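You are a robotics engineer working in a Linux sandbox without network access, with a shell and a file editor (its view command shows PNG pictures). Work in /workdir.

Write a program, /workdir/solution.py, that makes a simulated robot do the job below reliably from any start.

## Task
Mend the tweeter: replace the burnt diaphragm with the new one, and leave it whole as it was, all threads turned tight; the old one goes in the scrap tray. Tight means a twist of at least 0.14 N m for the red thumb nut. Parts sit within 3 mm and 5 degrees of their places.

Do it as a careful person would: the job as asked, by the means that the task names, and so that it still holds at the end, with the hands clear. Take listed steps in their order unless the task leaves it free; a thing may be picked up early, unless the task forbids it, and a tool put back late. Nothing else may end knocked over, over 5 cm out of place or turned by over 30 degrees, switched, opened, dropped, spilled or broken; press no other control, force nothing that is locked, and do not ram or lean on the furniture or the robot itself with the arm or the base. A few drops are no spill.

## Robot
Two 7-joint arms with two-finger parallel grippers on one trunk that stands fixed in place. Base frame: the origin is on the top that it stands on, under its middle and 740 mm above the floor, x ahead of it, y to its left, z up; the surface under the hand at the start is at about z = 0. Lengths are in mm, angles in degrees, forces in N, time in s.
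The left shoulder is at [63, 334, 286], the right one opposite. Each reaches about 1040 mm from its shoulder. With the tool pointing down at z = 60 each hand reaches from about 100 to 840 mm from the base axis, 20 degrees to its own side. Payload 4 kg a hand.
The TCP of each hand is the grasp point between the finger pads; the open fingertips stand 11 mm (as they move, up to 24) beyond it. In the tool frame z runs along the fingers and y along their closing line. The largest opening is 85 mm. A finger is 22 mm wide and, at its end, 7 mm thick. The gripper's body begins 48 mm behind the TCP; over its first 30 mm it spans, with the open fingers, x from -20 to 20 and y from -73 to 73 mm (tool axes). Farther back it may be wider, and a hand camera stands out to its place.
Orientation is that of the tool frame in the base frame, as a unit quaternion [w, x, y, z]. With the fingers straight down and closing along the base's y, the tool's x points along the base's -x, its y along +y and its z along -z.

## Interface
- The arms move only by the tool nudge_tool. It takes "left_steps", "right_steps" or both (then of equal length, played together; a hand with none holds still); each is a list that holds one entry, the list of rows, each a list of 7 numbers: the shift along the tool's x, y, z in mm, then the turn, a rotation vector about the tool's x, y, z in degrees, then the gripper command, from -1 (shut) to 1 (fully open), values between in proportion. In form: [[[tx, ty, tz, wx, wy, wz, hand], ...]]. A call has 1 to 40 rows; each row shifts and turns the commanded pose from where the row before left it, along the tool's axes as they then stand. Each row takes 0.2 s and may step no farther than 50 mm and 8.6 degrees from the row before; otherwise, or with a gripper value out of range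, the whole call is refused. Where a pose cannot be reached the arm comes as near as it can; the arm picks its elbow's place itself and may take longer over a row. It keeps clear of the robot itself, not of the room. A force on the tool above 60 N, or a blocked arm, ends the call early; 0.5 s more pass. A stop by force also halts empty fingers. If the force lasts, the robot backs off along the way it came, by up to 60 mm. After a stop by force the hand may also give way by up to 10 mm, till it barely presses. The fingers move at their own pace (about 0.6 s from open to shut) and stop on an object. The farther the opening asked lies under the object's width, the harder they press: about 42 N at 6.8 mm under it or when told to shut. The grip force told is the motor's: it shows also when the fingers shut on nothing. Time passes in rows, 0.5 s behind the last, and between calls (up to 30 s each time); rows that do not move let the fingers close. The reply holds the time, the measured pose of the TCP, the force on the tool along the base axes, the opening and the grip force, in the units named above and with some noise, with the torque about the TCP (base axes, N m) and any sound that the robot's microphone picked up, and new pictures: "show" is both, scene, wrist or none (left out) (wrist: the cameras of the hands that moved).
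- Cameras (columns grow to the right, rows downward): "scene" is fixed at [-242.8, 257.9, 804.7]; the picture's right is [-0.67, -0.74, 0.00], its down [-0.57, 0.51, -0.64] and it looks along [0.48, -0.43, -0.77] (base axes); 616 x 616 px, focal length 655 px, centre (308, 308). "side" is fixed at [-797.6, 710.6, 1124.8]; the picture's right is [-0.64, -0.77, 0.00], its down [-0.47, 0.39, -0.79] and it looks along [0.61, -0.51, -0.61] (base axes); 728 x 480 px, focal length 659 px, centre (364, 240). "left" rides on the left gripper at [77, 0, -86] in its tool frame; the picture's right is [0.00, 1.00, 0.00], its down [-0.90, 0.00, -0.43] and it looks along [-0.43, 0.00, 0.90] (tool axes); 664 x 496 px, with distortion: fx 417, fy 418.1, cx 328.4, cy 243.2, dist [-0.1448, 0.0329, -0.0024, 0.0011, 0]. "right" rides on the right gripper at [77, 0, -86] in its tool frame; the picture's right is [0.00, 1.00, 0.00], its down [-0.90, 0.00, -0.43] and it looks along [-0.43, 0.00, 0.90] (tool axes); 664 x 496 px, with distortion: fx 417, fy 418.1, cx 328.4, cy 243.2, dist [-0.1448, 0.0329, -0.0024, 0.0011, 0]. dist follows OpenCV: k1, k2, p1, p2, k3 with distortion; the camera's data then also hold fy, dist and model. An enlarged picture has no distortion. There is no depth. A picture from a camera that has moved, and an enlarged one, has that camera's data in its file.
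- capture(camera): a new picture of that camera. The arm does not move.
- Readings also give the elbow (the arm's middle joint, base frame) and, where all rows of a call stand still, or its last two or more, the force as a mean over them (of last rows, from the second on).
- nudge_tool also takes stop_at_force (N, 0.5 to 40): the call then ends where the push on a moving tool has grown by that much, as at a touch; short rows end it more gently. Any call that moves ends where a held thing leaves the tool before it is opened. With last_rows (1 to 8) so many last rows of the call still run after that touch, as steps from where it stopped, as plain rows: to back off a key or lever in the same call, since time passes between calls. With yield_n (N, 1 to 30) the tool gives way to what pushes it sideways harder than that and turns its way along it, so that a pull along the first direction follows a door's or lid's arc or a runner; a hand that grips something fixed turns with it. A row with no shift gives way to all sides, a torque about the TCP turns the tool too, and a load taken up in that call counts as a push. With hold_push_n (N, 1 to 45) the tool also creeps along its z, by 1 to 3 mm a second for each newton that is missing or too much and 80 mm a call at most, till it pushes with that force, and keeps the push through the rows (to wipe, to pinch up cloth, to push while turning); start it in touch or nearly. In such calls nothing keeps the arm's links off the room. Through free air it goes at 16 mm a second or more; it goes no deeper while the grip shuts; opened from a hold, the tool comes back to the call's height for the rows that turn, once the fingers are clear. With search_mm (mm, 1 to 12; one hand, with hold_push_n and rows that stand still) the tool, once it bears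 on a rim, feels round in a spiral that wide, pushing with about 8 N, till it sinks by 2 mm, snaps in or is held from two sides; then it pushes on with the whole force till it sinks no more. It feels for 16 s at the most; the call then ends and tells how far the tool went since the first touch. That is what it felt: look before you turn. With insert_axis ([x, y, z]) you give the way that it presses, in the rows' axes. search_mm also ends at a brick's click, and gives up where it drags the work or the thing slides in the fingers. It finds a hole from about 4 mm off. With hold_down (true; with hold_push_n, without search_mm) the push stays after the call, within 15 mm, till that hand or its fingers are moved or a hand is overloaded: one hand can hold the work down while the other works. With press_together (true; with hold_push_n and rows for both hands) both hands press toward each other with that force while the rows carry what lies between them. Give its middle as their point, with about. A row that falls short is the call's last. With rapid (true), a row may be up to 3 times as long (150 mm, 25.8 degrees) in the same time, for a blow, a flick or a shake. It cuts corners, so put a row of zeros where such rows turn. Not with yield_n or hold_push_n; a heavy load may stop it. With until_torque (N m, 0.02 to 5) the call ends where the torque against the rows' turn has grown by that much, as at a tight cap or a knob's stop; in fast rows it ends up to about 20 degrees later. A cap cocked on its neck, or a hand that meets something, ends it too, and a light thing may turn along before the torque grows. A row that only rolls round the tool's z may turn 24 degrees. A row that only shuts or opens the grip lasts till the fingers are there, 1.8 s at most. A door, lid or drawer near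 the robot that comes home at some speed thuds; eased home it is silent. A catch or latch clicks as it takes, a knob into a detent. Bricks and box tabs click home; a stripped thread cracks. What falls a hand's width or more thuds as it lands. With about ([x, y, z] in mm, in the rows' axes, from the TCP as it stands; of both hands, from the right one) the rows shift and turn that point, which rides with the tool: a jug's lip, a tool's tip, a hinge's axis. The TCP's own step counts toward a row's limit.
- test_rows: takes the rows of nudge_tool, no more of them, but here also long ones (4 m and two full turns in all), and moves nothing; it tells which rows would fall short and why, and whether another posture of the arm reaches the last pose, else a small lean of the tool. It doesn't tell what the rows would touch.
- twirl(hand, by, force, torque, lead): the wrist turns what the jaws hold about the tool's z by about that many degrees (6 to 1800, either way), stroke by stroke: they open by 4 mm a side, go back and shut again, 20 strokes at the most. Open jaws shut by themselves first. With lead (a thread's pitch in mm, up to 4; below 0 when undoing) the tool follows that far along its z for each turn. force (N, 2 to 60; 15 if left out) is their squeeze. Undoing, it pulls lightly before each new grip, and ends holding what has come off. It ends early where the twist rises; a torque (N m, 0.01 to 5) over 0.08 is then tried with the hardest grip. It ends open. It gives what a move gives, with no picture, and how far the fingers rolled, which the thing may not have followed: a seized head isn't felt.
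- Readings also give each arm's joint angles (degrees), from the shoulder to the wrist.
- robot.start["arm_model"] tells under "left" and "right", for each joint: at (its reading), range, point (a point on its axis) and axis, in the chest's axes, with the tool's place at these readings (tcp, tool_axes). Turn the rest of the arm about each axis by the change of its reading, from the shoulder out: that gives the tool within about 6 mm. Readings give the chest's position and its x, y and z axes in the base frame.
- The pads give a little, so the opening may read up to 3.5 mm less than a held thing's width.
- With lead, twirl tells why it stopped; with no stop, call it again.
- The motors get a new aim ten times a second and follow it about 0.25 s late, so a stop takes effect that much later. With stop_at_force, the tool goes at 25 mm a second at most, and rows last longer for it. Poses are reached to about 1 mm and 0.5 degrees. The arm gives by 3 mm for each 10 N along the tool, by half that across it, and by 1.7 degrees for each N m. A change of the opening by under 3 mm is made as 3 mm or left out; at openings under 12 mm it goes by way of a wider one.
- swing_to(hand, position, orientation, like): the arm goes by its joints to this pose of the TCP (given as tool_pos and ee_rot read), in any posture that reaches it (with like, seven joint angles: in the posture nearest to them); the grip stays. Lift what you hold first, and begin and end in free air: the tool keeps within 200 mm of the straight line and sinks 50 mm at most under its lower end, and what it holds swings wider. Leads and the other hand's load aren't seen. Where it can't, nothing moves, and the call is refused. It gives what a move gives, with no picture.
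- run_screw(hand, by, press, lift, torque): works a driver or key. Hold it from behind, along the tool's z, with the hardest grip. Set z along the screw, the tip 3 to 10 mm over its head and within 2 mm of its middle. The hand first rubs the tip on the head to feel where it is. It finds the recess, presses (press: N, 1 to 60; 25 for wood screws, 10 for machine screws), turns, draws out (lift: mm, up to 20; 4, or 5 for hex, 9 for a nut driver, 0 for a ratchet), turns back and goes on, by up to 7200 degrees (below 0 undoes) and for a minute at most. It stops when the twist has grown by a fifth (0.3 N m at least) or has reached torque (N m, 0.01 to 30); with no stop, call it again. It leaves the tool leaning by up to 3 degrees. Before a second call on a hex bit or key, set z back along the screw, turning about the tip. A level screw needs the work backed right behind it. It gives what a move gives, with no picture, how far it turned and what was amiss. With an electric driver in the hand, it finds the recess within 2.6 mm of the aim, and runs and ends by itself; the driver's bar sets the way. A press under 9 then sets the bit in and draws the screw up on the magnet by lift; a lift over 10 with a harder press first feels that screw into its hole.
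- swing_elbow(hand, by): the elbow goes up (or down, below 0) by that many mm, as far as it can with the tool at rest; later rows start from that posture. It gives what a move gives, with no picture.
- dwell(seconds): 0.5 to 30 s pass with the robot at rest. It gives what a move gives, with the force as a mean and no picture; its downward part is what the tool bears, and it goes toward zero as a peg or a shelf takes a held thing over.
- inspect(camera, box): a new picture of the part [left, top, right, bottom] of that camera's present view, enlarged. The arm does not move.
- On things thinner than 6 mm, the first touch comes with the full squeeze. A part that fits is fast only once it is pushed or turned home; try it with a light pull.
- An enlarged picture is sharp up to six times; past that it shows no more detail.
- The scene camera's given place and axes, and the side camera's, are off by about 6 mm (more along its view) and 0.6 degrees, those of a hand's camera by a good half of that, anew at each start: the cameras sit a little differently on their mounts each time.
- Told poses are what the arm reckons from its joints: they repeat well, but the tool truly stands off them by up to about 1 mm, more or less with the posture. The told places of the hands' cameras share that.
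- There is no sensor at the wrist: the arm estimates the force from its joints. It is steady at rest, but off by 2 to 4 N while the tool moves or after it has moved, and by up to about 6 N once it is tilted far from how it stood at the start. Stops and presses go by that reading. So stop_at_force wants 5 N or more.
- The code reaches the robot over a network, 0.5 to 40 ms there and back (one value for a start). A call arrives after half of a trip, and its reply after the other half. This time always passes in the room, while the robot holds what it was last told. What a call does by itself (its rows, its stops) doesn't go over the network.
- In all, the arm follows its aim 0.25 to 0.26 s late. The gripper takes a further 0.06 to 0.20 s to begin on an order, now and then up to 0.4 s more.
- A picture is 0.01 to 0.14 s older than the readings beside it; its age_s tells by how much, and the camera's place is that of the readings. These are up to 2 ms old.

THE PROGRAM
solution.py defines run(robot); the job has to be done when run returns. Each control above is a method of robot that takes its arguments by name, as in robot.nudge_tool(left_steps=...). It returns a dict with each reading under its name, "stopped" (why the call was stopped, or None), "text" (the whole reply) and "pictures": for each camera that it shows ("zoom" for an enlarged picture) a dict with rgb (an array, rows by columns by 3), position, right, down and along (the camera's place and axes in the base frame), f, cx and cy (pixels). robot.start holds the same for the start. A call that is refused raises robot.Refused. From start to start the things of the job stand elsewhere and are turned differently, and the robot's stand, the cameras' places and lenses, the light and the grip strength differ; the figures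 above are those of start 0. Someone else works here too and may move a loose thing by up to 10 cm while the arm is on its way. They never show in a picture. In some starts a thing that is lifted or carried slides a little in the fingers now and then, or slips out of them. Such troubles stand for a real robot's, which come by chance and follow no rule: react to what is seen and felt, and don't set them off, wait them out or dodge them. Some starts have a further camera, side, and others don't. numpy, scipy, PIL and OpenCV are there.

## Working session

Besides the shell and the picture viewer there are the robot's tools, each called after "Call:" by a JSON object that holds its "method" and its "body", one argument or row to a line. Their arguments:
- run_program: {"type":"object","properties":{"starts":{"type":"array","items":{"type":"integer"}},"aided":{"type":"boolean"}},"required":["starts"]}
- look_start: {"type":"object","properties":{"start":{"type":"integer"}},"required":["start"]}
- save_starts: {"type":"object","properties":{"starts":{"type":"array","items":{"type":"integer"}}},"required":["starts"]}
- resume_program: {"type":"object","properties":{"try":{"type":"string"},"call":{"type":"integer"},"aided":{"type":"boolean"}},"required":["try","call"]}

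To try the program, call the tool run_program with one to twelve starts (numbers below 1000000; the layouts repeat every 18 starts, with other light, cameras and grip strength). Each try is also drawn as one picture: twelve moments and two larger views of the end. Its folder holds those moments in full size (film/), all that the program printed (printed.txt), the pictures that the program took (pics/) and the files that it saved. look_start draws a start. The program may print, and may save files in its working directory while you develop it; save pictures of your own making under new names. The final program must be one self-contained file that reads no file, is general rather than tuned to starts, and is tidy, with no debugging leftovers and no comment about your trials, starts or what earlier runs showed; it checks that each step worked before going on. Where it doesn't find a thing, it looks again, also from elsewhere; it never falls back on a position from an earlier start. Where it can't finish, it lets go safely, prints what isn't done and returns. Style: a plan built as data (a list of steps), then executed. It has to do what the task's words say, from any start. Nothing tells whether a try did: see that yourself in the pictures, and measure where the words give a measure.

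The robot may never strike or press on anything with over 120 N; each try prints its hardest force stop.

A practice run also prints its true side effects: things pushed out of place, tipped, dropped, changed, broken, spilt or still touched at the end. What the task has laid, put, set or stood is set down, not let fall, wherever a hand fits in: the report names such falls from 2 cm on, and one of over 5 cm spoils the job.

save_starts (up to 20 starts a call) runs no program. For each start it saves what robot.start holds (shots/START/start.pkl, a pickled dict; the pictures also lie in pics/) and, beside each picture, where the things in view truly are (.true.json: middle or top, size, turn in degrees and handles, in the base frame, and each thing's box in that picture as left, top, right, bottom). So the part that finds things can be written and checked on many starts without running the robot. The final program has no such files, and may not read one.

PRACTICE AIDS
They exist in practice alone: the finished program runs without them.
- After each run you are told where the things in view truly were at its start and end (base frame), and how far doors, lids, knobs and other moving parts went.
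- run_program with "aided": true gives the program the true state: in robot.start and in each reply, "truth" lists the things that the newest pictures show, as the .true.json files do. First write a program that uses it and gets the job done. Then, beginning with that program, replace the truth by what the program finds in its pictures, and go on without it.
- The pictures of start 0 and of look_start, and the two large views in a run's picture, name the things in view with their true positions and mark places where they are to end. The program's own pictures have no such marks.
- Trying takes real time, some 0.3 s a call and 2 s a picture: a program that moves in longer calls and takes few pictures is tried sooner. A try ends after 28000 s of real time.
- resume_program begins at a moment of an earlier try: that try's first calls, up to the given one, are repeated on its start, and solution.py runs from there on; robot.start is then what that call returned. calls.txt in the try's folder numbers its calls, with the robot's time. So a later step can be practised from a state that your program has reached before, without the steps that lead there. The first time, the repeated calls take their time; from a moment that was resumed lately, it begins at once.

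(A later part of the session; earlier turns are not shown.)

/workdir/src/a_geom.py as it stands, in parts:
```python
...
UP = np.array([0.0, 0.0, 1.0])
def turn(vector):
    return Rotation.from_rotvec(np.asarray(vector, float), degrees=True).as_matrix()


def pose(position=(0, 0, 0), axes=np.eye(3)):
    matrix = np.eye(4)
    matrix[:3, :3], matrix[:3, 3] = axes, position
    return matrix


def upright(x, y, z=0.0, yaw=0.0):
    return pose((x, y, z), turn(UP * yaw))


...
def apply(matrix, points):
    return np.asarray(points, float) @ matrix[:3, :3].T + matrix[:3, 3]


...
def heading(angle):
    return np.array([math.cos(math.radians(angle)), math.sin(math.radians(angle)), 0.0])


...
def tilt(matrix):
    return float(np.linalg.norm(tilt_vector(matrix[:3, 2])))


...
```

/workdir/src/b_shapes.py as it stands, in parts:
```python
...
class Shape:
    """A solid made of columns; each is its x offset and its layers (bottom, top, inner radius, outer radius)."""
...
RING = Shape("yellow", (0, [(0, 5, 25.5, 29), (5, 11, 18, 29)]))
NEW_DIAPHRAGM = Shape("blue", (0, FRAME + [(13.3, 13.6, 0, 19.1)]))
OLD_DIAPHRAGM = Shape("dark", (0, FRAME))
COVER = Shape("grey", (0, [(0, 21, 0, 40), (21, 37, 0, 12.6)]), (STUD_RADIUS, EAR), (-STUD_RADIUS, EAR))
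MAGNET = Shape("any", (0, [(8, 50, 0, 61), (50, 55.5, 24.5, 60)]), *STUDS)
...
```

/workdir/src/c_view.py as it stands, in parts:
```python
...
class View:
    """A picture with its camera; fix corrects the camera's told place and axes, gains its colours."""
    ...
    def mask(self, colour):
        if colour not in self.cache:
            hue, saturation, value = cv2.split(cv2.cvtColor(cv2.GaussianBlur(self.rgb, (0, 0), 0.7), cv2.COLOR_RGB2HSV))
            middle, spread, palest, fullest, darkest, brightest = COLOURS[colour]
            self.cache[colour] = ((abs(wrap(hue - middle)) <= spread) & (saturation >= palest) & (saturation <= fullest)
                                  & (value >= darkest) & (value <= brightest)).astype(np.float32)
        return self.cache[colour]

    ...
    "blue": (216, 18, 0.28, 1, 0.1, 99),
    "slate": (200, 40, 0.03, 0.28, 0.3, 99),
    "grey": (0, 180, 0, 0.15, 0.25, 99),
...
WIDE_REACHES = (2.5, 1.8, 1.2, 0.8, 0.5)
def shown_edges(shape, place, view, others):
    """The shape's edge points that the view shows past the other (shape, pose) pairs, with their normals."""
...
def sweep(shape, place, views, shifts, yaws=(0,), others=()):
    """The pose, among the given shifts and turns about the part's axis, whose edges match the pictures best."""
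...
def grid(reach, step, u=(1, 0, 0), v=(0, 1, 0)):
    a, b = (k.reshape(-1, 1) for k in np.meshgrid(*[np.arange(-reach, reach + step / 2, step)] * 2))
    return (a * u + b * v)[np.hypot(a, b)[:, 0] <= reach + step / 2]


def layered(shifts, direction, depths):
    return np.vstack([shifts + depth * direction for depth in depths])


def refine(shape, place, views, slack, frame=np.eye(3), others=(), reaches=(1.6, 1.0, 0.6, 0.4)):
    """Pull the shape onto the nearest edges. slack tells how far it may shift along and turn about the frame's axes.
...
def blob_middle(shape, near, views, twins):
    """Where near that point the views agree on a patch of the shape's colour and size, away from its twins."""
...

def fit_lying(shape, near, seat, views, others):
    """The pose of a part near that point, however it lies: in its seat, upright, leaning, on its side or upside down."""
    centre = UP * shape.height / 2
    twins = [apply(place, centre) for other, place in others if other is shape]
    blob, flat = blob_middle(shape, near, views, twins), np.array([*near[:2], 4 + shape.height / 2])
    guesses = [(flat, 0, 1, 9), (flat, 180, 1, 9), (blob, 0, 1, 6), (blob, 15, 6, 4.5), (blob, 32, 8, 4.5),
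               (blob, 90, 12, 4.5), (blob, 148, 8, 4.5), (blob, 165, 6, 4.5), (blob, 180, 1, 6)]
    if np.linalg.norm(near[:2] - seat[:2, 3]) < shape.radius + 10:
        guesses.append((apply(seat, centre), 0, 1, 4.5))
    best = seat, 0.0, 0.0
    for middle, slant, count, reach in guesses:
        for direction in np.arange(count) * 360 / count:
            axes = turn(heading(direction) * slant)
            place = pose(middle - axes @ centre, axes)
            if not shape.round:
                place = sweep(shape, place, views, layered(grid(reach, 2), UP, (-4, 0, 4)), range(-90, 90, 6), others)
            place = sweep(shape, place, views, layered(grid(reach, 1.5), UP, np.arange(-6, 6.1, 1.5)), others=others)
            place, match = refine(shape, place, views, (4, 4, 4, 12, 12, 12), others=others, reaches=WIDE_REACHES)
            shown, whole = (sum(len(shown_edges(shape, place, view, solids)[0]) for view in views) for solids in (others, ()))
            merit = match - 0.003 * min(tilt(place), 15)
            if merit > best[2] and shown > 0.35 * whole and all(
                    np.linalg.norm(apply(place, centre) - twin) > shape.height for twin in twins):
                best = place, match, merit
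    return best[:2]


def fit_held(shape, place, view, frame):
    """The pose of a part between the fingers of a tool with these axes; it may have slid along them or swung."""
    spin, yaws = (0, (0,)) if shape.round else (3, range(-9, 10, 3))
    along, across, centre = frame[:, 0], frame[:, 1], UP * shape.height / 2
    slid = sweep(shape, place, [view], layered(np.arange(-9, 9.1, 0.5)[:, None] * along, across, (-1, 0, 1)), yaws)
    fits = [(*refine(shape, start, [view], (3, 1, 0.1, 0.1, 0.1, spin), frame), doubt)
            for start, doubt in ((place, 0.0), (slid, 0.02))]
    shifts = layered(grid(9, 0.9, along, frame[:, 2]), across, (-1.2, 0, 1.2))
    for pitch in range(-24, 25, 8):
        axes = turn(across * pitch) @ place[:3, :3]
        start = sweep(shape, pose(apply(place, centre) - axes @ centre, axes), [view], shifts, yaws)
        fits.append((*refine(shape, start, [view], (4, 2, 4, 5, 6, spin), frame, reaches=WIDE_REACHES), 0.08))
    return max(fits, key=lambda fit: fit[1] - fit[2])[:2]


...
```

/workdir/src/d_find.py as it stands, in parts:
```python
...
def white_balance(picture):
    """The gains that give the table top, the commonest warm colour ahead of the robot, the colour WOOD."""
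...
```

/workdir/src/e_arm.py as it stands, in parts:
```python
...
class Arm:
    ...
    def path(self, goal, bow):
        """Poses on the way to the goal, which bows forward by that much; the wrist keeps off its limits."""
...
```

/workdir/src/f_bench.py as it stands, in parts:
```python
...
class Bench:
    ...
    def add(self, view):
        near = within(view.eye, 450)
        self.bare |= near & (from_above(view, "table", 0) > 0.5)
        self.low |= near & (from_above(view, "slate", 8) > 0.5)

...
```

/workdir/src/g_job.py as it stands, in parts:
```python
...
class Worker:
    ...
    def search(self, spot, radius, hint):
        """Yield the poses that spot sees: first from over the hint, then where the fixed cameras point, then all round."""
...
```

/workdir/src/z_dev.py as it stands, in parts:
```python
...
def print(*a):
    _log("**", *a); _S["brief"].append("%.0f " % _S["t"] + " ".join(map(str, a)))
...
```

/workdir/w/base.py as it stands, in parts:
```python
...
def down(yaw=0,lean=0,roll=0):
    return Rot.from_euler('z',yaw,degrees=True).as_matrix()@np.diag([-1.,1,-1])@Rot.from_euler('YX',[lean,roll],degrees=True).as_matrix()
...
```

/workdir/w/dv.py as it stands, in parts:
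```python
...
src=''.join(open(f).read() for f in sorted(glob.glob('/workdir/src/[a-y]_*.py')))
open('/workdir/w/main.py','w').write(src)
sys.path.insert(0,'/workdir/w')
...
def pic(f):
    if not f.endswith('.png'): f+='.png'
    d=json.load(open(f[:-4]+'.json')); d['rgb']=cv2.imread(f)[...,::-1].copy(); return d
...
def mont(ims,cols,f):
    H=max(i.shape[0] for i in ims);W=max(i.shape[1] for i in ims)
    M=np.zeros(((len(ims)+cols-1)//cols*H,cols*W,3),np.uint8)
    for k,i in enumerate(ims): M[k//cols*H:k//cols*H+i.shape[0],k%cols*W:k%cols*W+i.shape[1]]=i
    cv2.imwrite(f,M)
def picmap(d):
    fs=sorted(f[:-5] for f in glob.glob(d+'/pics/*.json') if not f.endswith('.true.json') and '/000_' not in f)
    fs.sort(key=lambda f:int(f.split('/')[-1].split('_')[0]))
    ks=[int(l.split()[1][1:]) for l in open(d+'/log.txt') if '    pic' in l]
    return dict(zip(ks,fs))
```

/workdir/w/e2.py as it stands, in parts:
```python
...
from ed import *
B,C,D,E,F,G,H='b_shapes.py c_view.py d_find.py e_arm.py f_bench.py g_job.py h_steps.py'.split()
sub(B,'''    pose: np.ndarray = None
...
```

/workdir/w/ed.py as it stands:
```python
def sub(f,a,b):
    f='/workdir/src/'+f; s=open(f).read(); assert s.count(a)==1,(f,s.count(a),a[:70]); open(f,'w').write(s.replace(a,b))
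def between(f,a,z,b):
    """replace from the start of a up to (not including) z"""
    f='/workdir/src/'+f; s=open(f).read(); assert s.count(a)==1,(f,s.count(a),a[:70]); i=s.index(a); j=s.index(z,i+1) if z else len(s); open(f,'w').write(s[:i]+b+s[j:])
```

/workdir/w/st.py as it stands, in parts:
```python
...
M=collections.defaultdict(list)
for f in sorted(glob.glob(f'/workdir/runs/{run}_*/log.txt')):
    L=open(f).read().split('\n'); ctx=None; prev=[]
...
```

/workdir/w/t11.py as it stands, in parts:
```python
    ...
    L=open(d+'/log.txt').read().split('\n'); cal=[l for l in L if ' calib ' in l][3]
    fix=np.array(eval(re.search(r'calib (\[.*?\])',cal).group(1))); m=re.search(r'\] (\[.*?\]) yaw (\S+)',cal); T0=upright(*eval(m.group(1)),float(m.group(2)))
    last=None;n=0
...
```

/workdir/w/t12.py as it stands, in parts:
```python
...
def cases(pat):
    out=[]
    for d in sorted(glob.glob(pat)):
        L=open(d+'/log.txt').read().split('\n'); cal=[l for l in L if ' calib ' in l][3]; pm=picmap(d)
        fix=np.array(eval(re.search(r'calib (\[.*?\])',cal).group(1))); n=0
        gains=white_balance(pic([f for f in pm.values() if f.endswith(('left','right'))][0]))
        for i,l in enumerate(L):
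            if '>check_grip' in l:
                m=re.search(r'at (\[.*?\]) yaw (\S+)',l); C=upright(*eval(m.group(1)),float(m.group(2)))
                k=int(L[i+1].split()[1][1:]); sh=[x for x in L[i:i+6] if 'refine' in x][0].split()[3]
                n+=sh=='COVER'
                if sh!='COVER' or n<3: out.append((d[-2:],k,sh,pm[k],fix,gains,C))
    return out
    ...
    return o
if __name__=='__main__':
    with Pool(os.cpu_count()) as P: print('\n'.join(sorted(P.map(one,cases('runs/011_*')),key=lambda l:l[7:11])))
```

```bash
cd /workdir; export W=210; w/lg 012_start39 4395 4421 all | grep -v test | tail -12; echo; w/lg 012_start43 448 510 | grep -v TRUE| tail -22; echo; w/lg 012_start47 1000 1096 | grep -v TRUE | tail -22
```

```text
4404.0 #1248 nudge l 17 [361.0,191.3,343.1] F [-0.6,0.3,0.7] g 85.2 0.1 
4404.0 #1248 approach left [359.1 190.5 345. ] twist 0 lean 0
4404.7 #1249 nudge l 1 [361.5,191.4,343.0] F [-0.6,0.2,0.7] g 85.2 0.1 
4407.3 #1250 swing l 0 [331.5,457.1,449.8] F [-0.2,-0.1,-0.5] g 85.2 0.2 
4408.0 #1251 nudge r 1 [332.2,-456.6,450.1] F [0.7,1.2,0.3] g 85.2 0.0 
4410.5 #1252 swing r 0 [331.6,-202.6,380.2] F [0.2,2.2,1.7] g 85.2 0.0 
4410.5 #1252 >examine cover [645.97,-63.96,-6.63] yaw -72.7 tilt 88.9
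4419.4 #1254 nudge r 36 [525.8,308.6,156.1] F [3.9,-1.1,5.3] g 84.4 0.0 ['stopped in row 36 (right hand): the force on the tool passed its limit at 76 N (the readings are from after the stop); the commanded pos
4419.4 #1254 ** the right arm did not get there: stopped in row 36 (right hand): the force on the tool passed its limit at 76 N (the readings are from after the stop); the commanded pose is now the measured one
4420.1 #1255 nudge r 1 [525.6,307.1,156.3] F [2.8,-1.9,3.8] g 84.8 0.0 
4420.8 #1256 nudge r 1 [524.7,307.8,158.7] F [4.0,-2.5,2.2] g 84.8 0.0 
4420.8 #1256 ** Not done: put the cover back; screw the first nut tight; screw the second nut tight; see that the burnt diaphragm is still in the tray; draw the hand back.

 472.4 #270 spot_part []
 474.6 #272 approach left [222.3 42.6 328.8] twist -24 lean 25
 474.6 #273 spot_part []
 474.6 #273 spot_part []
 477.1 #275 approach left [142.8 33.5 328.8] twist -48 lean 25
 477.1 #276 spot_part [('0.25',[183.0,-182.0,0.0],0)]
 477.1 #276 spot_part []
 477.1 #276 >examine new diaphragm [169.08,-125.28,96.98] yaw -5.5 tilt 0.3
 482.4 #278 approach left [ 180.5 -172.1 150.4] twist 0 lean 0
 486.5 #281 approach left [ 173.7 -186.2 150.4] twist 101 lean 0
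 486.5 #282 lying NEW_DIAPHRAGM from [ 183. -182. 63.5] [175.88,-163.17,49.56] yaw 0.1 tilt 1.7 match 0.40
 496.8 #284 approach left [ 125.3 -166.9 328.8] twist -22 lean 25
 496.8 #285 spot_part []
 496.8 #285 spot_part []
 499.0 #287 approach left [ 210. -167.7 328.8] twist 0 lean 25
 499.0 #288 spot_part []
 499.0 #288 spot_part []
 502.2 #290 approach left [425.8 -77.7 328.8] twist 0 lean 25
 502.2 #291 spot_part [('0.40',[684.0,25.0,0.0],0),('0.37',[738.0,-29.0,0.0],0)]
 502.2 #291 spot_part [('0.33',[654.0,7.0,66.0],0),('0.29',[702.0,-47.0,66.0],0)]
 502.2 #291 >examine new diaphragm [169.08,-125.28,96.98] yaw -5.5 tilt 0.3
 508.7 #293 ** the left arm did not get there: stopped in row 21 (left hand): the force on the tool passed its limit at 79 N (the readings are from after the stop); the commanded pose is now the measured one

1051.7 #561 approach right [ 440.7 -138.2 149.8] twist -102 lean 0
1051.7 #562 lying NUT from [ 444.6 -148.8 63.5] [451.32,-139.63,78.0] yaw 121.3 tilt 0.0 match 0.00
1059.4 #564 approach right [ 386.3 -177.5 327.8] twist 0 lean 25
1059.4 #565 spot_part [('0.83',[393.0,-29.0,0.0],0),('0.60',[486.0,250.0,0.0],0),('0.60',[543.0,175.0,0.0],0)]
1059.4 #565 spot_part [('0.75',[399.0,-47.0,66.0],0),('0.68',[525.0,121.0,66.0],0),('0.63',[312.0,-50.0,66.0],0)]
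1059.4 #565 >examine second nut [444.65,-148.83,111.4] yaw 97.6 tilt 0.2
1065.3 #567 approach right [464.8 232. 90.5] twist -41 lean 12
1070.6 #570 approach right [483.9 228.1 92.3] twist 81 lean 12
1070.6 #571 lying NUT from [486. 250. 8.] [451.32,-139.63,78.0] yaw 121.3 tilt 0.0 match 0.00
1070.6 #571 >examine second nut [444.65,-148.83,111.4] yaw 97.6 tilt 0.2
1078.7 #573 approach right [531.9 172.7 94.3] twist -41 lean 0
1083.6 #576 approach right [534.8 151.6 91.5] twist 61 lean 12
1083.6 #577 lying NUT from [543. 175. 8.] [451.32,-139.63,78.0] yaw 121.3 tilt 0.0 match 0.00
1083.6 #579 spot_part [('0.77',[480.0,-23.0,0.0],0),('0.59',[567.0,379.0,0.0],0),('0.59',[639.0,346.0,0.0],0)]
1083.6 #579 spot_part [('0.80',[417.0,-47.0,66.0],0),('0.60',[597.0,247.0,66.0],0),('0.60',[495.0,316.0,66.0],0)]
1083.6 #579 spot_part [('0.85',[363.0,19.0,0.0],0),('0.60',[600.0,334.0,0.0],0),('0.57',[291.0,400.0,0.0],0)]
1083.6 #579 spot_part [('0.77',[612.0,244.0,66.0],0),('0.65',[399.0,-44.0,66.0],0),('0.62',[348.0,-179.0,66.0],0)]
1090.8 #581 approach right [517.7 231.1 307.2] twist 0 lean 37
1090.8 #582 spot_part [('0.55',[426.0,298.0,0.0],0),('0.55',[537.0,283.0,0.0],0),('0.52',[615.0,262.0,0.0],0)]
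1090.8 #582 spot_part [('0.54',[294.0,367.0,66.0],0),('0.54',[444.0,289.0,66.0],0),('0.50',[534.0,277.0,66.0],0)]
1090.8 #582 >examine second nut [444.65,-148.83,111.4] yaw 97.6 tilt 0.2
1095.0 #584 ** the right arm did not get there: stopped in row 13 (right hand): the arm was blocked (hand on something outside); the commanded pose is now the measured one
```

```bash
cd /workdir; export W=210; w/lg 012_start40 651 800 | grep -v "TRUE red" | head -60;  w/lg 012_start40 1040 1063 | tail
```

```text
 659.6 #348 approach right [ 73.1 -170.7 23.5] twist -15 lean 24
 659.6 #348 >measure clamp ring [71.88,-173.97,10.39] yaw -123.4 tilt 178.6
 659.6 #349 refine RING [71.63,-172.95,10.39] yaw -124.0 tilt 178.6 match 0.72
 659.6 #349 TRUE clamp ring [73.0,-173.0,6.0] -96.0 180 [0.0,11.0]
 664.9 #353 >set_aside
 671.8 #355 approach right [399.7 129.7 32.8] twist -0 lean 65
 675.8 #357 lower -0.95
 675.8 #357 let_go clamp ring [408.03,139.61,28.05] yaw -55.3 tilt 90.0
 678.1 #359 >reach_for clamp ring
 678.1 #359 >find clamp ring
 683.6 #361 approach right [ 359. -190.5 345. ] twist 0 lean 0
 695.8 #363 swing r 0 [331.6,-456.3,450.1] F [1.6,0.2,1.4] g 85.2 0.1 
 699.2 #365 swing l 0 [331.7,202.9,379.7] F [2.0,0.6,0.0] g 84.8 0.1 
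 699.2 #365 >examine clamp ring [408.03,139.61,28.05] yaw -55.3 tilt 90.0
 703.2 #367 approach left [401.2 148.9 95. ] twist 0 lean 0
 707.3 #370 approach left [408.2 133.3 95. ] twist 102 lean 0
 707.3 #371 lying RING from [411.3 144. 8. ] [405.55,139.3,27.76] yaw -6.2 tilt 89.8 match 0.93
 707.3 #371 TRUE clamp ring [409.0,144.0,29.0] -36.0 90 [-7.0,65.0]
 707.3 #371 ** found [409.0,144.0,28.0] tilt 90 
 714.2 #373 approach left [410.8 146.5 38. ] twist 82 lean 24
 714.2 #373 >measure clamp ring [405.55,139.3,27.76] yaw -6.2 tilt 89.8
 714.2 #374 refine RING [405.14,138.79,27.78] yaw -6.3 tilt 89.8 match 0.98
 714.2 #374 TRUE clamp ring [409.0,144.0,29.0] -36.0 90 [-7.0,65.0]
 719.5 #378 >set_aside
 726.4 #380 approach left [436.9 160. 8.5] twist 41 lean 66
 728.6 #382 ** the clamp ring found no rest there
 729.4 #383 >set_aside
 734.4 #385 approach left [351.1 298.3 8.5] twist 62 lean 66
 736.9 #387 ** the clamp ring found no rest there
 737.6 #388 >set_aside
 742.5 #390 approach left [580.5 153.7 8.5] twist 20 lean 66
 745.8 #392 lower 9.44
 745.8 #392 let_go clamp ring [591.15,154.4,9.51] yaw -58.5 tilt 0.4
 748.0 #394 >pick_upright clamp ring
 748.0 #394 >reach_for clamp ring
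 748.0 #394 >find clamp ring
 748.0 #394 >examine clamp ring [591.15,154.4,9.51] yaw -58.5 tilt 0.4
 752.1 #396 approach left [580.3 157.5 95. ] twist 0 lean 0
 756.8 #399 approach left [593.8 143.5 95. ] twist 121 lean 0
 756.8 #400 lying RING from [591.1 154.4 8. ] [586.84,156.22,-0.72] yaw -0.1 tilt 0.0 match 0.95
 756.8 #400 TRUE clamp ring [587.0,156.0,6.0] -14.0 0 [0.0,11.0]
 756.8 #400 ** found [587.0,156.0,6.0] tilt 0 
 766.1 #402 approach left [586.8 156.2 21.7] twist 0 lean 0
 766.1 #402 >measure clamp ring [586.84,156.22,0.0] yaw -0.1 tilt 0.0
 766.1 #403 refine RING [587.1,155.97,-0.01] yaw -0.1 tilt 0.0 match 0.99
 766.1 #403 TRUE clamp ring [587.0,156.0,6.0] -14.0 0 [0.0,11.0]
 778.8 #409 approach left [ 212.3 -113.8 83.6] twist 35 lean 0
 780.9 #411 approach left [173.4 -85.6 131.5] twist 39 lean 0
 780.9 #411 >check_grip [-0.85,0.0,22.51] yaw -18.0 tilt 0.1 at [173.42,-86.02,109.99] yaw -17.7 tilt 0.4
 780.9 #412 held RING match 0.94
 780.9 #412 grip [-1.03,0.88,22.51] yaw -18.0 tilt 0.1 lean 0.1 at [172.77,-86.63,109.99] yaw -17.7 tilt 0.4
 780.9 #412 TRUE clamp ring [173.0,-86.0,116.0] -32.0 0 [110.0,121.0]
 780.9 #413 refine mate [209.61,-121.28,0.0] yaw 144.1 tilt 0.0 match 0.00
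 780.9 #413 ** the seat of the clamp ring is not where it was
 782.2 #414 >set_aside
 786.4 #416 approach left [376.3 90.6 22.5] twist -20 lean 0
 790.3 #418 lower -0.22
 790.3 #418 let_go clamp ring [375.54,90.65,-0.22] yaw -38.8 tilt 0.1
 792.6 #420 >measure clamp ring [375.54,90.65,0.0] yaw -38.8 tilt 0.0
 792.6 #421 refine RING [380.67,93.51,-0.01] yaw -38.8 tilt 0.0 match 0.90
1040.8 #548 approach left [144.6 201.9 143.4] twist 0 lean 12
1045.0 #551 approach left [143.1 185. 140.6] twist 104 lean 12
1045.0 #552 refine mate [141.23,194.98,0.01] yaw 96.4 tilt 0.0 match 0.02
1055.3 #554 approach left [ 335.5 -313.7 328.4] twist 0 lean 25
1055.3 #555 spot_magnet [('0.43',[507.0,-371.0,0.0],0),('0.41',[522.0,-386.0,0.0],0),('0.40',[492.0,-356.0,0.0],0)]
1058.7 #557 approach left [ 482.1 -332.8 130.9] twist 0 lean 24
1062.0 #560 ** the left arm did not get there: stopped in row 12 (left hand): the force on the tool passed its limit at 83 N (the readings are from after the stop); the commanded pose is now the measured one
```

```bash
cd /workdir; export W=200; w/lg 012_start40 792 830 | grep -v "TRUE" | head -24; cat > w/show.py <<'E'
import sys; sys.path.insert(0,'/workdir/w')
from dv import *
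ims=[]
for a in sys.argv[2:]:
    run,ks=a.split(':'); pm=picmap('/workdir/runs/'+run)
    for k in ks.split(','):
        im=cv2.imread(pm[int(k)]+'.png'); im=cv2.resize(im,(int(im.shape[1]*372/im.shape[0]),372),interpolation=cv2.INTER_AREA)[:,:498]; cv2.putText(im,f'{run[-2:]}#{k}',(5,20),0,.6,(0,255,0),2); ims.append(im)
mont(ims,int(sys.argv[1]),'/workdir/w/o.png')
E
grep -n "pic" runs/012_start43/log.txt | awk '$2>448 && $2<490' | cut -c1-80; python3 w/show.py 3 012_start40:413,425,430 012_start43:279,282,276 2>&1 | tail -1
```

```text
 792.6 #420 >measure clamp ring [375.54,90.65,0.0] yaw -38.8 tilt 0.0
 792.6 #421 refine RING [380.67,93.51,-0.01] yaw -38.8 tilt 0.0 match 0.90
 792.6 #421 >pick_upright clamp ring
 792.6 #421 >reach_for clamp ring
 797.2 #423 approach left [190. -52.1 328.4] twist 0 lean 25
 797.2 #424 spot_magnet [('0.71',[15.0,-11.0,0.0],0),('0.61',[57.0,-314.0,0.0],0),('0.60',[33.0,-20.0,0.0],0)]
 797.2 #426 spot_magnet [('0.88',[873.0,-14.0,0.0],0),('0.85',[855.0,-2.0,0.0],0),('0.84',[894.0,-20.0,0.0],0)]
 797.2 #426 spot_magnet [('0.74',[57.0,337.0,0.0],0),('0.70',[-6.0,13.0,0.0],0),('0.68',[741.0,295.0,0.0],0)]
 803.8 #428 approach left [751.5 36.8 307.8] twist 0 lean 37
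 803.8 #429 spot_magnet [('0.58',[645.0,-104.0,0.0],0),('0.51',[654.0,-86.0,0.0],0),('0.51',[627.0,-113.0,0.0],0)]
 807.2 #431 approach left [621.4 -87. 138.7] twist 0 lean 12
 812.0 #434 approach left [ 629.5 -104.3 142.3] twist 121 lean 12
 812.0 #435 refine mate [651.1,-106.14,-0.02] yaw -145.8 tilt 0.0 match 0.02
 820.5 #437 approach left [630. -69.7 138.7] twist 0 lean 12
 825.2 #440 approach left [638.5 -86.8 142.3] twist 121 lean 12
 825.2 #441 refine mate [655.51,-100.53,-0.0] yaw 135.4 tilt 0.0 match 0.03
370: 450.5 #247  >pick_upright new diaphragm
376: 451.7 #250     pic inspect {'camera': 'left', 'box': [131, 66, 514, 354]}
379: 455.8 #253     pic inspect {'camera': 'left', 'box': [126, 65, 510, 353]}
384: 465.9 #256     pic capture {'camera': 'left'}
387: 465.9 #257     pic capture {'camera': 'scene'}
388: 465.9 #258     pic capture {'camera': 'side'}
395: 467.6 #261     pic capture {'camera': 'left'}
400: 468.8 #264     pic capture {'camera': 'left'}
405: 470.4 #267     pic capture {'camera': 'left'}
410: 472.4 #270     pic capture {'camera': 'left'}
415: 474.6 #273     pic capture {'camera': 'left'}
420: 477.1 #276     pic capture {'camera': 'left'}
426: 482.4 #279     pic inspect {'camera': 'left', 'box': [128, 69, 512, 356]}
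429: 486.5 #282     pic inspect {'camera': 'left', 'box': [128, 63, 512, 351]}
KeyError: 430
```

```bash
cd /workdir; python3 w/show.py 3 012_start40:413,424 012_start43:250,253,256,282 012_start38:$(grep -A1 ">measure second nut" runs/012_start38/log.txt | grep pic | tail -1 | awk '{print substr($2,2)}') 012_start45:$(grep -B8 "found \[176.0, -4.0, 71" runs/012_start45/log.txt | grep pic | awk '{print substr($2,2)}' | paste -sd,)
```

```text
(no output)
```

View /workdir/w/o.png

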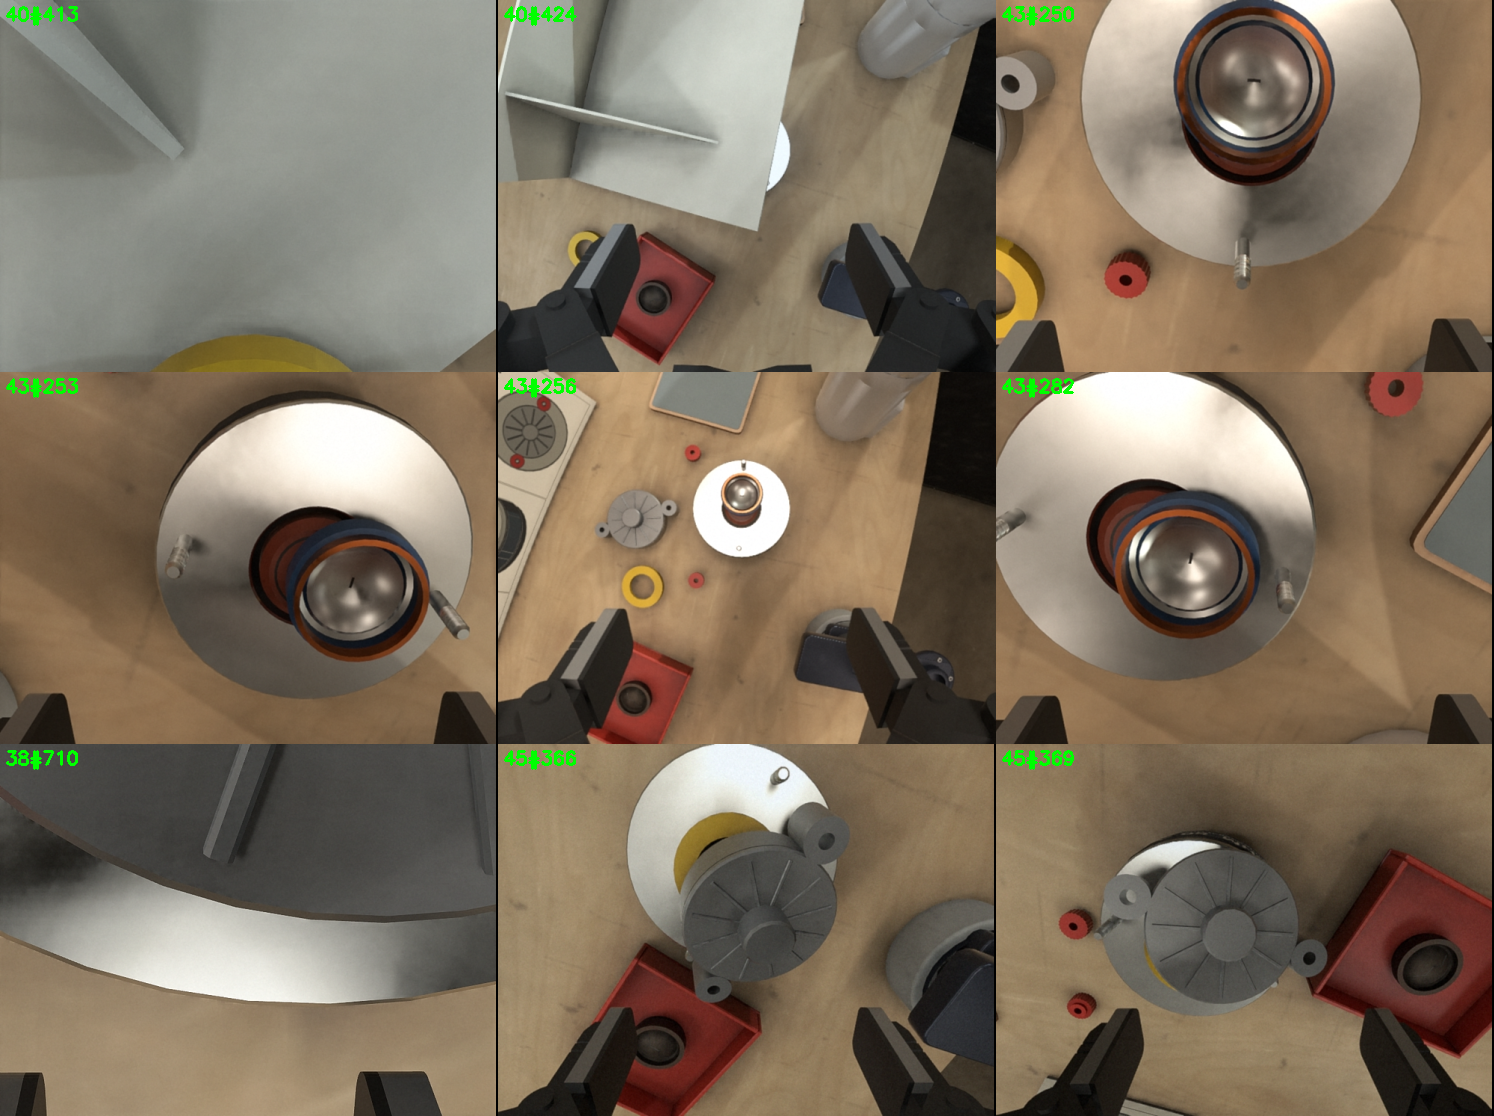

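```bash
cd /workdir; cat > w/e3.py <<'E'
import sys; sys.path.insert(0,'/workdir/w')
from ed import *
B,C,D,E,F,G,H='b_shapes.py c_view.py d_find.py e_arm.py f_bench.py g_job.py h_steps.py'.split()
sub(B,'NEW_DIAPHRAGM = Shape("blue",','NEW_DIAPHRAGM = Shape("blue or copper",')
sub(C,'''        if colour not in self.cache:
            hue,''','''        if " or " in colour:
            return np.maximum(*map(self.mask, colour.split(" or ")))
        if colour not in self.cache:
            hue,''')
sub(C,'''    "slate":''','''    "copper": (21, 7, 0.62, 1, 0.25, 99),
    "slate":''')
between(C,'def fit_lying(','def fit_held(','''def fit_lying(shape, near, seat, views, others):
    """The pose of a part near that point, however it lies: in its seat, upright, leaning, on its side or upside down."""
    centre, body = UP * shape.height / 2, Shape(shape.colour, shape.columns[0])
    twins = [apply(place, centre) for other, place in others if other is shape]
    blob, flat = blob_middle(shape, near, views, twins), np.array([*near[:2], 4 + shape.height / 2])
    guesses = [(flat, 0, 1), (flat, 180, 1), (blob, 0, 1), (blob, 15, 6), (blob, 32, 8), (blob, 60, 10), (blob, 90, 12),
               (blob, 148, 8), (blob, 165, 6), (blob, 180, 1)]
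    if np.linalg.norm(near[:2] - seat[:2, 3]) < shape.radius + 10:
        guesses.append((apply(seat, centre), 0, 1))
    step = max(1.5, body.radius / 20)
    shifts = layered(grid(6 * step, step), UP, np.arange(-5, 6) * step)
    best, best_match, best_merit = seat, 0.0, -math.inf
    for middle, slant, count in guesses:
        for direction in np.arange(count) * 360 / count:
            axes = turn(heading(direction) * slant)
            place = sweep(body, pose(middle - axes @ centre, axes), views, shifts, others=others)
            place, match = refine(body, place, views, (4, 4, 4, 12, 12, 0), axes, others, WIDE_REACHES)
            if not shape.round and match > 0.25:
                place = sweep(shape, place, views, np.zeros((1, 3)), range(-90, 90, 3), others)
                place, match = refine(shape, place, views, (4, 4, 4, 8, 8, 8), axes, others, WIDE_REACHES)
            shown, whole = (sum(len(shown_edges(shape, place, view, solids)[0]) for view in views) for solids in (others, ()))
            merit = shown * (match - 0.3 - 0.003 * min(tilt(place), 15))
            if merit > best_merit and shown > 0.35 * whole and all(
                    np.linalg.norm(apply(place, centre) - twin) > shape.height for twin in twins):
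                best, best_match, best_merit = place, match, merit
    return best, best_match


''')
E
python3 w/e3.py; cat > w/t14.py <<'E'
import sys,re,time; sys.path.insert(0,'w')
from dv import *
from multiprocessing import Pool
def arr(s): return np.array([float(x) for x in s.replace(',',' ').split()])
def cases(pat):
    out=[]
    for d in sorted(glob.glob(pat)):
        L=open(d+'/log.txt').read().split('\n'); pm=picmap(d); fix={'left':np.zeros(6),'right':np.zeros(6)}; gains={}; pics=[]; T=None; seen=set()
        for i,l in enumerate(L):
            if '    pic' in l:
                k=int(l.split()[1][1:]); cam=re.search(r"'camera': '(\w+)'",l).group(1); pics.append((k,cam))
                if cam in fix and cam not in gains and 'capture' in l: gains[cam]=white_balance(pic(pm[k]))
            if ' calib ' in l:
                fix[cam]=np.array(eval(re.search(r'calib (\[.*?\])',l).group(1))); m=re.search(r'\] (\[.*?\]) yaw (\S+)',l)
                if len(gains)==1: T=upright(*eval(m.group(1)),float(m.group(2)))
            m=re.search(r'lying (\w+) from \[(.*?)\] (\[.*?\]) yaw (\S+) tilt (\S+) match (\S+)',l)
            if m:
                near=arr(m.group(2)); tr=[]
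                for x in L[i+1:i+4]:
                    t=re.search(r'TRUE [a-z ]+ (\[.*?\]) (\S+) (\S+)',x)
                    if not t: break
                    tr.append((np.array(eval(t.group(1))),float(t.group(3))))
                tr=min(tr,key=lambda t:np.linalg.norm(t[0][:2]-near[:2])) if tr else None
                key=(m.group(1),tuple((near[:2]//25)),None if tr is None else tr[1])
                if key in seen: continue
                seen.add(key)
                out.append(dict(d=d,k=pics[-1][0],sh=m.group(1),near=near,files=[pm[k] for k,_ in pics[-2:]],fix=fix[cam].copy(),gains=gains.get(cam,np.ones(3)),T=T,tr=tr,old=(float(m.group(5)),float(m.group(6)))))
    return out
SEAT={'COVER':56,'RING':61,'NUT':78,'NEW_DIAPHRAGM':49,'OLD_DIAPHRAGM':49}
def setup(c):
    shape=globals()[c['sh']]; V=[View(pic(f),c['fix'],c['gains']) for f in c['files']]; T=c['T']
    x=0 if c['sh']!='NUT' else min((49,-49),key=lambda x:np.linalg.norm(apply(T,(x,0,0))[:2]-c['near'][:2]))
    return shape,V,T@upright(x,0,SEAT[c['sh']]),[(MAGNET,T)]
def one(c):
    shape,V,seat,others=setup(c); t=time.process_time()
    p,m=fit_lying(shape,c['near'],seat,V,others); tr=c['tr']; mid=apply(p,UP*shape.height/2)
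    there=tr is not None and np.linalg.norm(tr[0][:2]-c['near'][:2])<30
    good=there and np.linalg.norm(mid-tr[0])<5 and abs(tilt(p)-tr[1])<5
    tag=('ok' if good else 'BAD') if there else 'none'
    return tag,m,'%s %s#%d %s near %s old t%.0f m%.2f | new %s t%.0f m%.2f | true %s  %.0fs'%(tag,c['d'][-2:],c['k'],c['sh'][:4],c['near'].round(),*c['old'],mid.round(),tilt(p),m,tr and (tr[0].tolist(),tr[1]),time.process_time()-t)
if __name__=='__main__':
    C=cases('runs/012_*'); pickle.dump(C,open('w/lying.pkl','wb'))
    T=[c for c in C if c['tr'] is not None and np.linalg.norm(c['tr'][0][:2]-c['near'][:2])<30]; N=[c for c in C if not any(c is t for t in T)]
    print(len(T),len(N))
    with Pool(2) as P: R=P.map(one,T+N[::max(1,len(N)//14)],1)
    print('\n'.join(l for t,m,l in R if t=='BAD' or (t=='ok' and (m<.65 or 'COVE' in l)) or (t=='none' and m>.3)))
    print('ok',sum(t=='ok' for t,m,l in R),[round(m,2) for t,m,l in R if t=='none'])
E
time python3 w/t14.py
```

```text
94 127
ok 36#358 COVE near [ 269. -150.    8.] old t8 m0.72 | new [ 273. -143.   25.] t8 m0.72 | true ([273.0, -142.0, 26.0], 8.0)  9s
BAD 38#143 NUT near [ 366. -113.   64.] old t90 m0.34 | new [ 370. -144.   61.] t89 m0.34 | true ([360.0, -126.0, 7.0], 180.0)  4s
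ok 38#167 COVE near [394. -61.  80.] old t1 m0.72 | new [395. -61.  74.] t1 m0.73 | true ([396.0, -61.0, 75.0], 0.0)  12s
ok 39#157 COVE near [ 477. -304.    8.] old t0 m0.55 | new [ 476. -300.   18.] t0 m0.55 | true ([476.0, -301.0, 19.0], 0.0)  12s
ok 39#351 COVE near [ 456. -380.    8.] old t180 m0.76 | new [ 452. -383.   19.] t180 m0.74 | true ([452.0, -383.0, 19.0], 180.0)  10s
BAD 39#363 COVE near [ 451. -382.    8.] old t89 m0.13 | new [ 425. -380.   16.] t150 m0.14 | true ([449.0, -378.0, 73.0], 145.0)  6s
BAD 39#372 COVE near [ 588. -113.    8.] old t88 m0.18 | new [ 584. -101.   91.] t61 m0.13 | true ([584.0, -111.0, 75.0], 145.0)  6s
BAD 39#378 COVE near [ 594. -170.    8.] old t3 m0.10 | new [ 595. -159.   58.] t89 m0.16 | true ([590.0, -169.0, 74.0], 146.0)  6s
BAD 39#384 COVE near [ 321. -410.    8.] old t90 m0.11 | new [ 324. -416.   62.] t148 m0.19 | true ([320.0, -407.0, 74.0], 146.0)  6s
BAD 39#395 COVE near [ 663. -212.    8.] old t90 m0.14 | new [ 651. -195.   34.] t92 m0.15 | true ([667.0, -218.0, 75.0], 146.0)  6s
BAD 39#401 COVE near [633.  40.   8.] old t164 m0.12 | new [625.  21.  35.] t165 m0.17 | true ([628.0, 41.0, 74.0], 147.0)  6s
BAD 39#407 COVE near [ 654. -230.    8.] old t86 m0.14 | new [ 645. -218.   57.] t90 m0.12 | true ([651.0, -228.0, 74.0], 148.0)  6s
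BAD 39#416 COVE near [579.  64.   8.] old t147 m0.13 | new [573.  46.  37.] t163 m0.18 | true ([574.0, 64.0, 74.0], 148.0)  6s
ok 39#422 COVE near [ 612. -191.    8.] old t176 m0.14 | new [ 609. -173.   30.] t149 m0.42 | true ([609.0, -175.0, 31.0], 149.0)  6s
ok 39#470 COVE near [ 597. -185.    8.] old t148 m0.30 | new [ 609. -174.   31.] t149 m0.76 | true ([609.0, -175.0, 31.0], 149.0)  7s
BAD 39#485 COVE near [ 582. -173.    8.] old t146 m0.26 | new [ 610. -171.   28.] t148 m0.32 | true ([609.0, -175.0, 31.0], 149.0)  7s
ok 40#155 COVE near [ 212. -113.   80.] old t1 m0.67 | new [ 212. -113.   74.] t1 m0.67 | true ([213.0, -113.0, 75.0], 0.0)  7s
ok 40#174 COVE near [339. -46.   8.] old t1 m0.61 | new [338. -46.  18.] t1 m0.61 | true ([339.0, -46.0, 19.0], 0.0)  13s
BAD 40#222 OLD_ near [224. -71.  64.] old t28 m0.38 | new [215. -73.  61.] t9 m0.55 | true ([216.0, -71.0, 66.0], 0.0)  6s
BAD 40#234 OLD_ near [215. -77.  64.] old t23 m0.37 | new [215. -73.  61.] t9 m0.59 | true ([216.0, -71.0, 66.0], 0.0)  6s
ok 41#167 COVE near [457. -64.  80.] old t1 m0.71 | new [455. -65.  74.] t1 m0.70 | true ([456.0, -64.0, 75.0], 0.0)  11s
BAD 43#282 NEW_ near [ 183. -182.   64.] old t2 m0.40 | new [ 176. -163.   64.] t0 m0.60 | true ([176.0, -163.0, 70.0], 180.0)  10s
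ok 43#411 NEW_ near [ 183. -170.   64.] old t5 m0.40 | new [ 176. -163.   72.] t178 m0.62 | true ([176.0, -163.0, 70.0], 180.0)  9s
BAD 45#261 RING near [269. -43.   8.] old t88 m0.14 | new [298. -53.  19.] t93 m0.16 | true ([295.0, -51.0, 15.0], 0.0)  8s
ok 47#155 COVE near [428. -96.  80.] old t0 m0.69 | new [428. -95.  75.] t0 m0.69 | true ([429.0, -95.0, 75.0], 0.0)  9s
ok 52#155 COVE near [202. -34.  80.] old t1 m0.79 | new [203. -34.  74.] t1 m0.79 | true ([204.0, -34.0, 75.0], 0.0)  9s
BAD 52#360 COVE near [204. -35.  80.] old t90 m0.30 | new [194. -32.  45.] t151 m0.30 | true ([179.0, -24.0, 86.0], 18.0)  8s
BAD 52#369 COVE near [177. -20.  64.] old t162 m0.31 | new [167. -22.  33.] t176 m0.29 | true ([179.0, -24.0, 86.0], 18.0)  8s
BAD 52#418 COVE near [171. -35.  64.] old t163 m0.27 | new [183. -26.  71.] t161 m0.64 | true ([179.0, -24.0, 86.0], 18.0)  7s
BAD 52#510 COVE near [183. -26.  80.] old t163 m0.30 | new [188. -28.  72.] t166 m0.28 | true ([179.0, -25.0, 86.0], 18.0)  6s
ok 52#543 COVE near [162. -23.  64.] old t165 m0.31 | new [178. -24.  85.] t18 m0.70 | true ([179.0, -25.0, 86.0], 18.0)  9s
BAD 52#651 COVE near [201. -20.  80.] old t2 m0.23 | new [192. -32.  52.] t15 m0.24 | true ([179.0, -25.0, 86.0], 18.0)  7s
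ok 52#980 COVE near [350. -37.   8.] old t0 m0.73 | new [353. -33.  18.] t0 m0.73 | true ([354.0, -34.0, 19.0], 0.0)  12s
none 45#292 RING near [365. 172.   8.] old t90 m0.92 | new [362. 174.  29.] t90 m0.92 | true ([295.0, -51.0, 15.0], 0.0)  9s
none 47#509 NUT near [522. 106.   8.] old t89 m0.29 | new [536. 129.  57.] t66 m0.36 | true ([400.0, -56.0, 85.0], 0.0)  4s
none 52#937 COVE near [183. -59.  64.] old t151 m0.26 | new [183. -24.  75.] t160 m0.43 | true ([179.0, -25.0, 86.0], 18.0)  10s
ok 75 [0.0, 0.1, 0.19, 0.17, 0.25, 0.0, 0.2, 0.0, 0.92, 0.1, 0.2, 0.36, 0.19, 0.13, 0.43]
real	7m5.440s
user	13m26.302s
sys	0m25.697s
```

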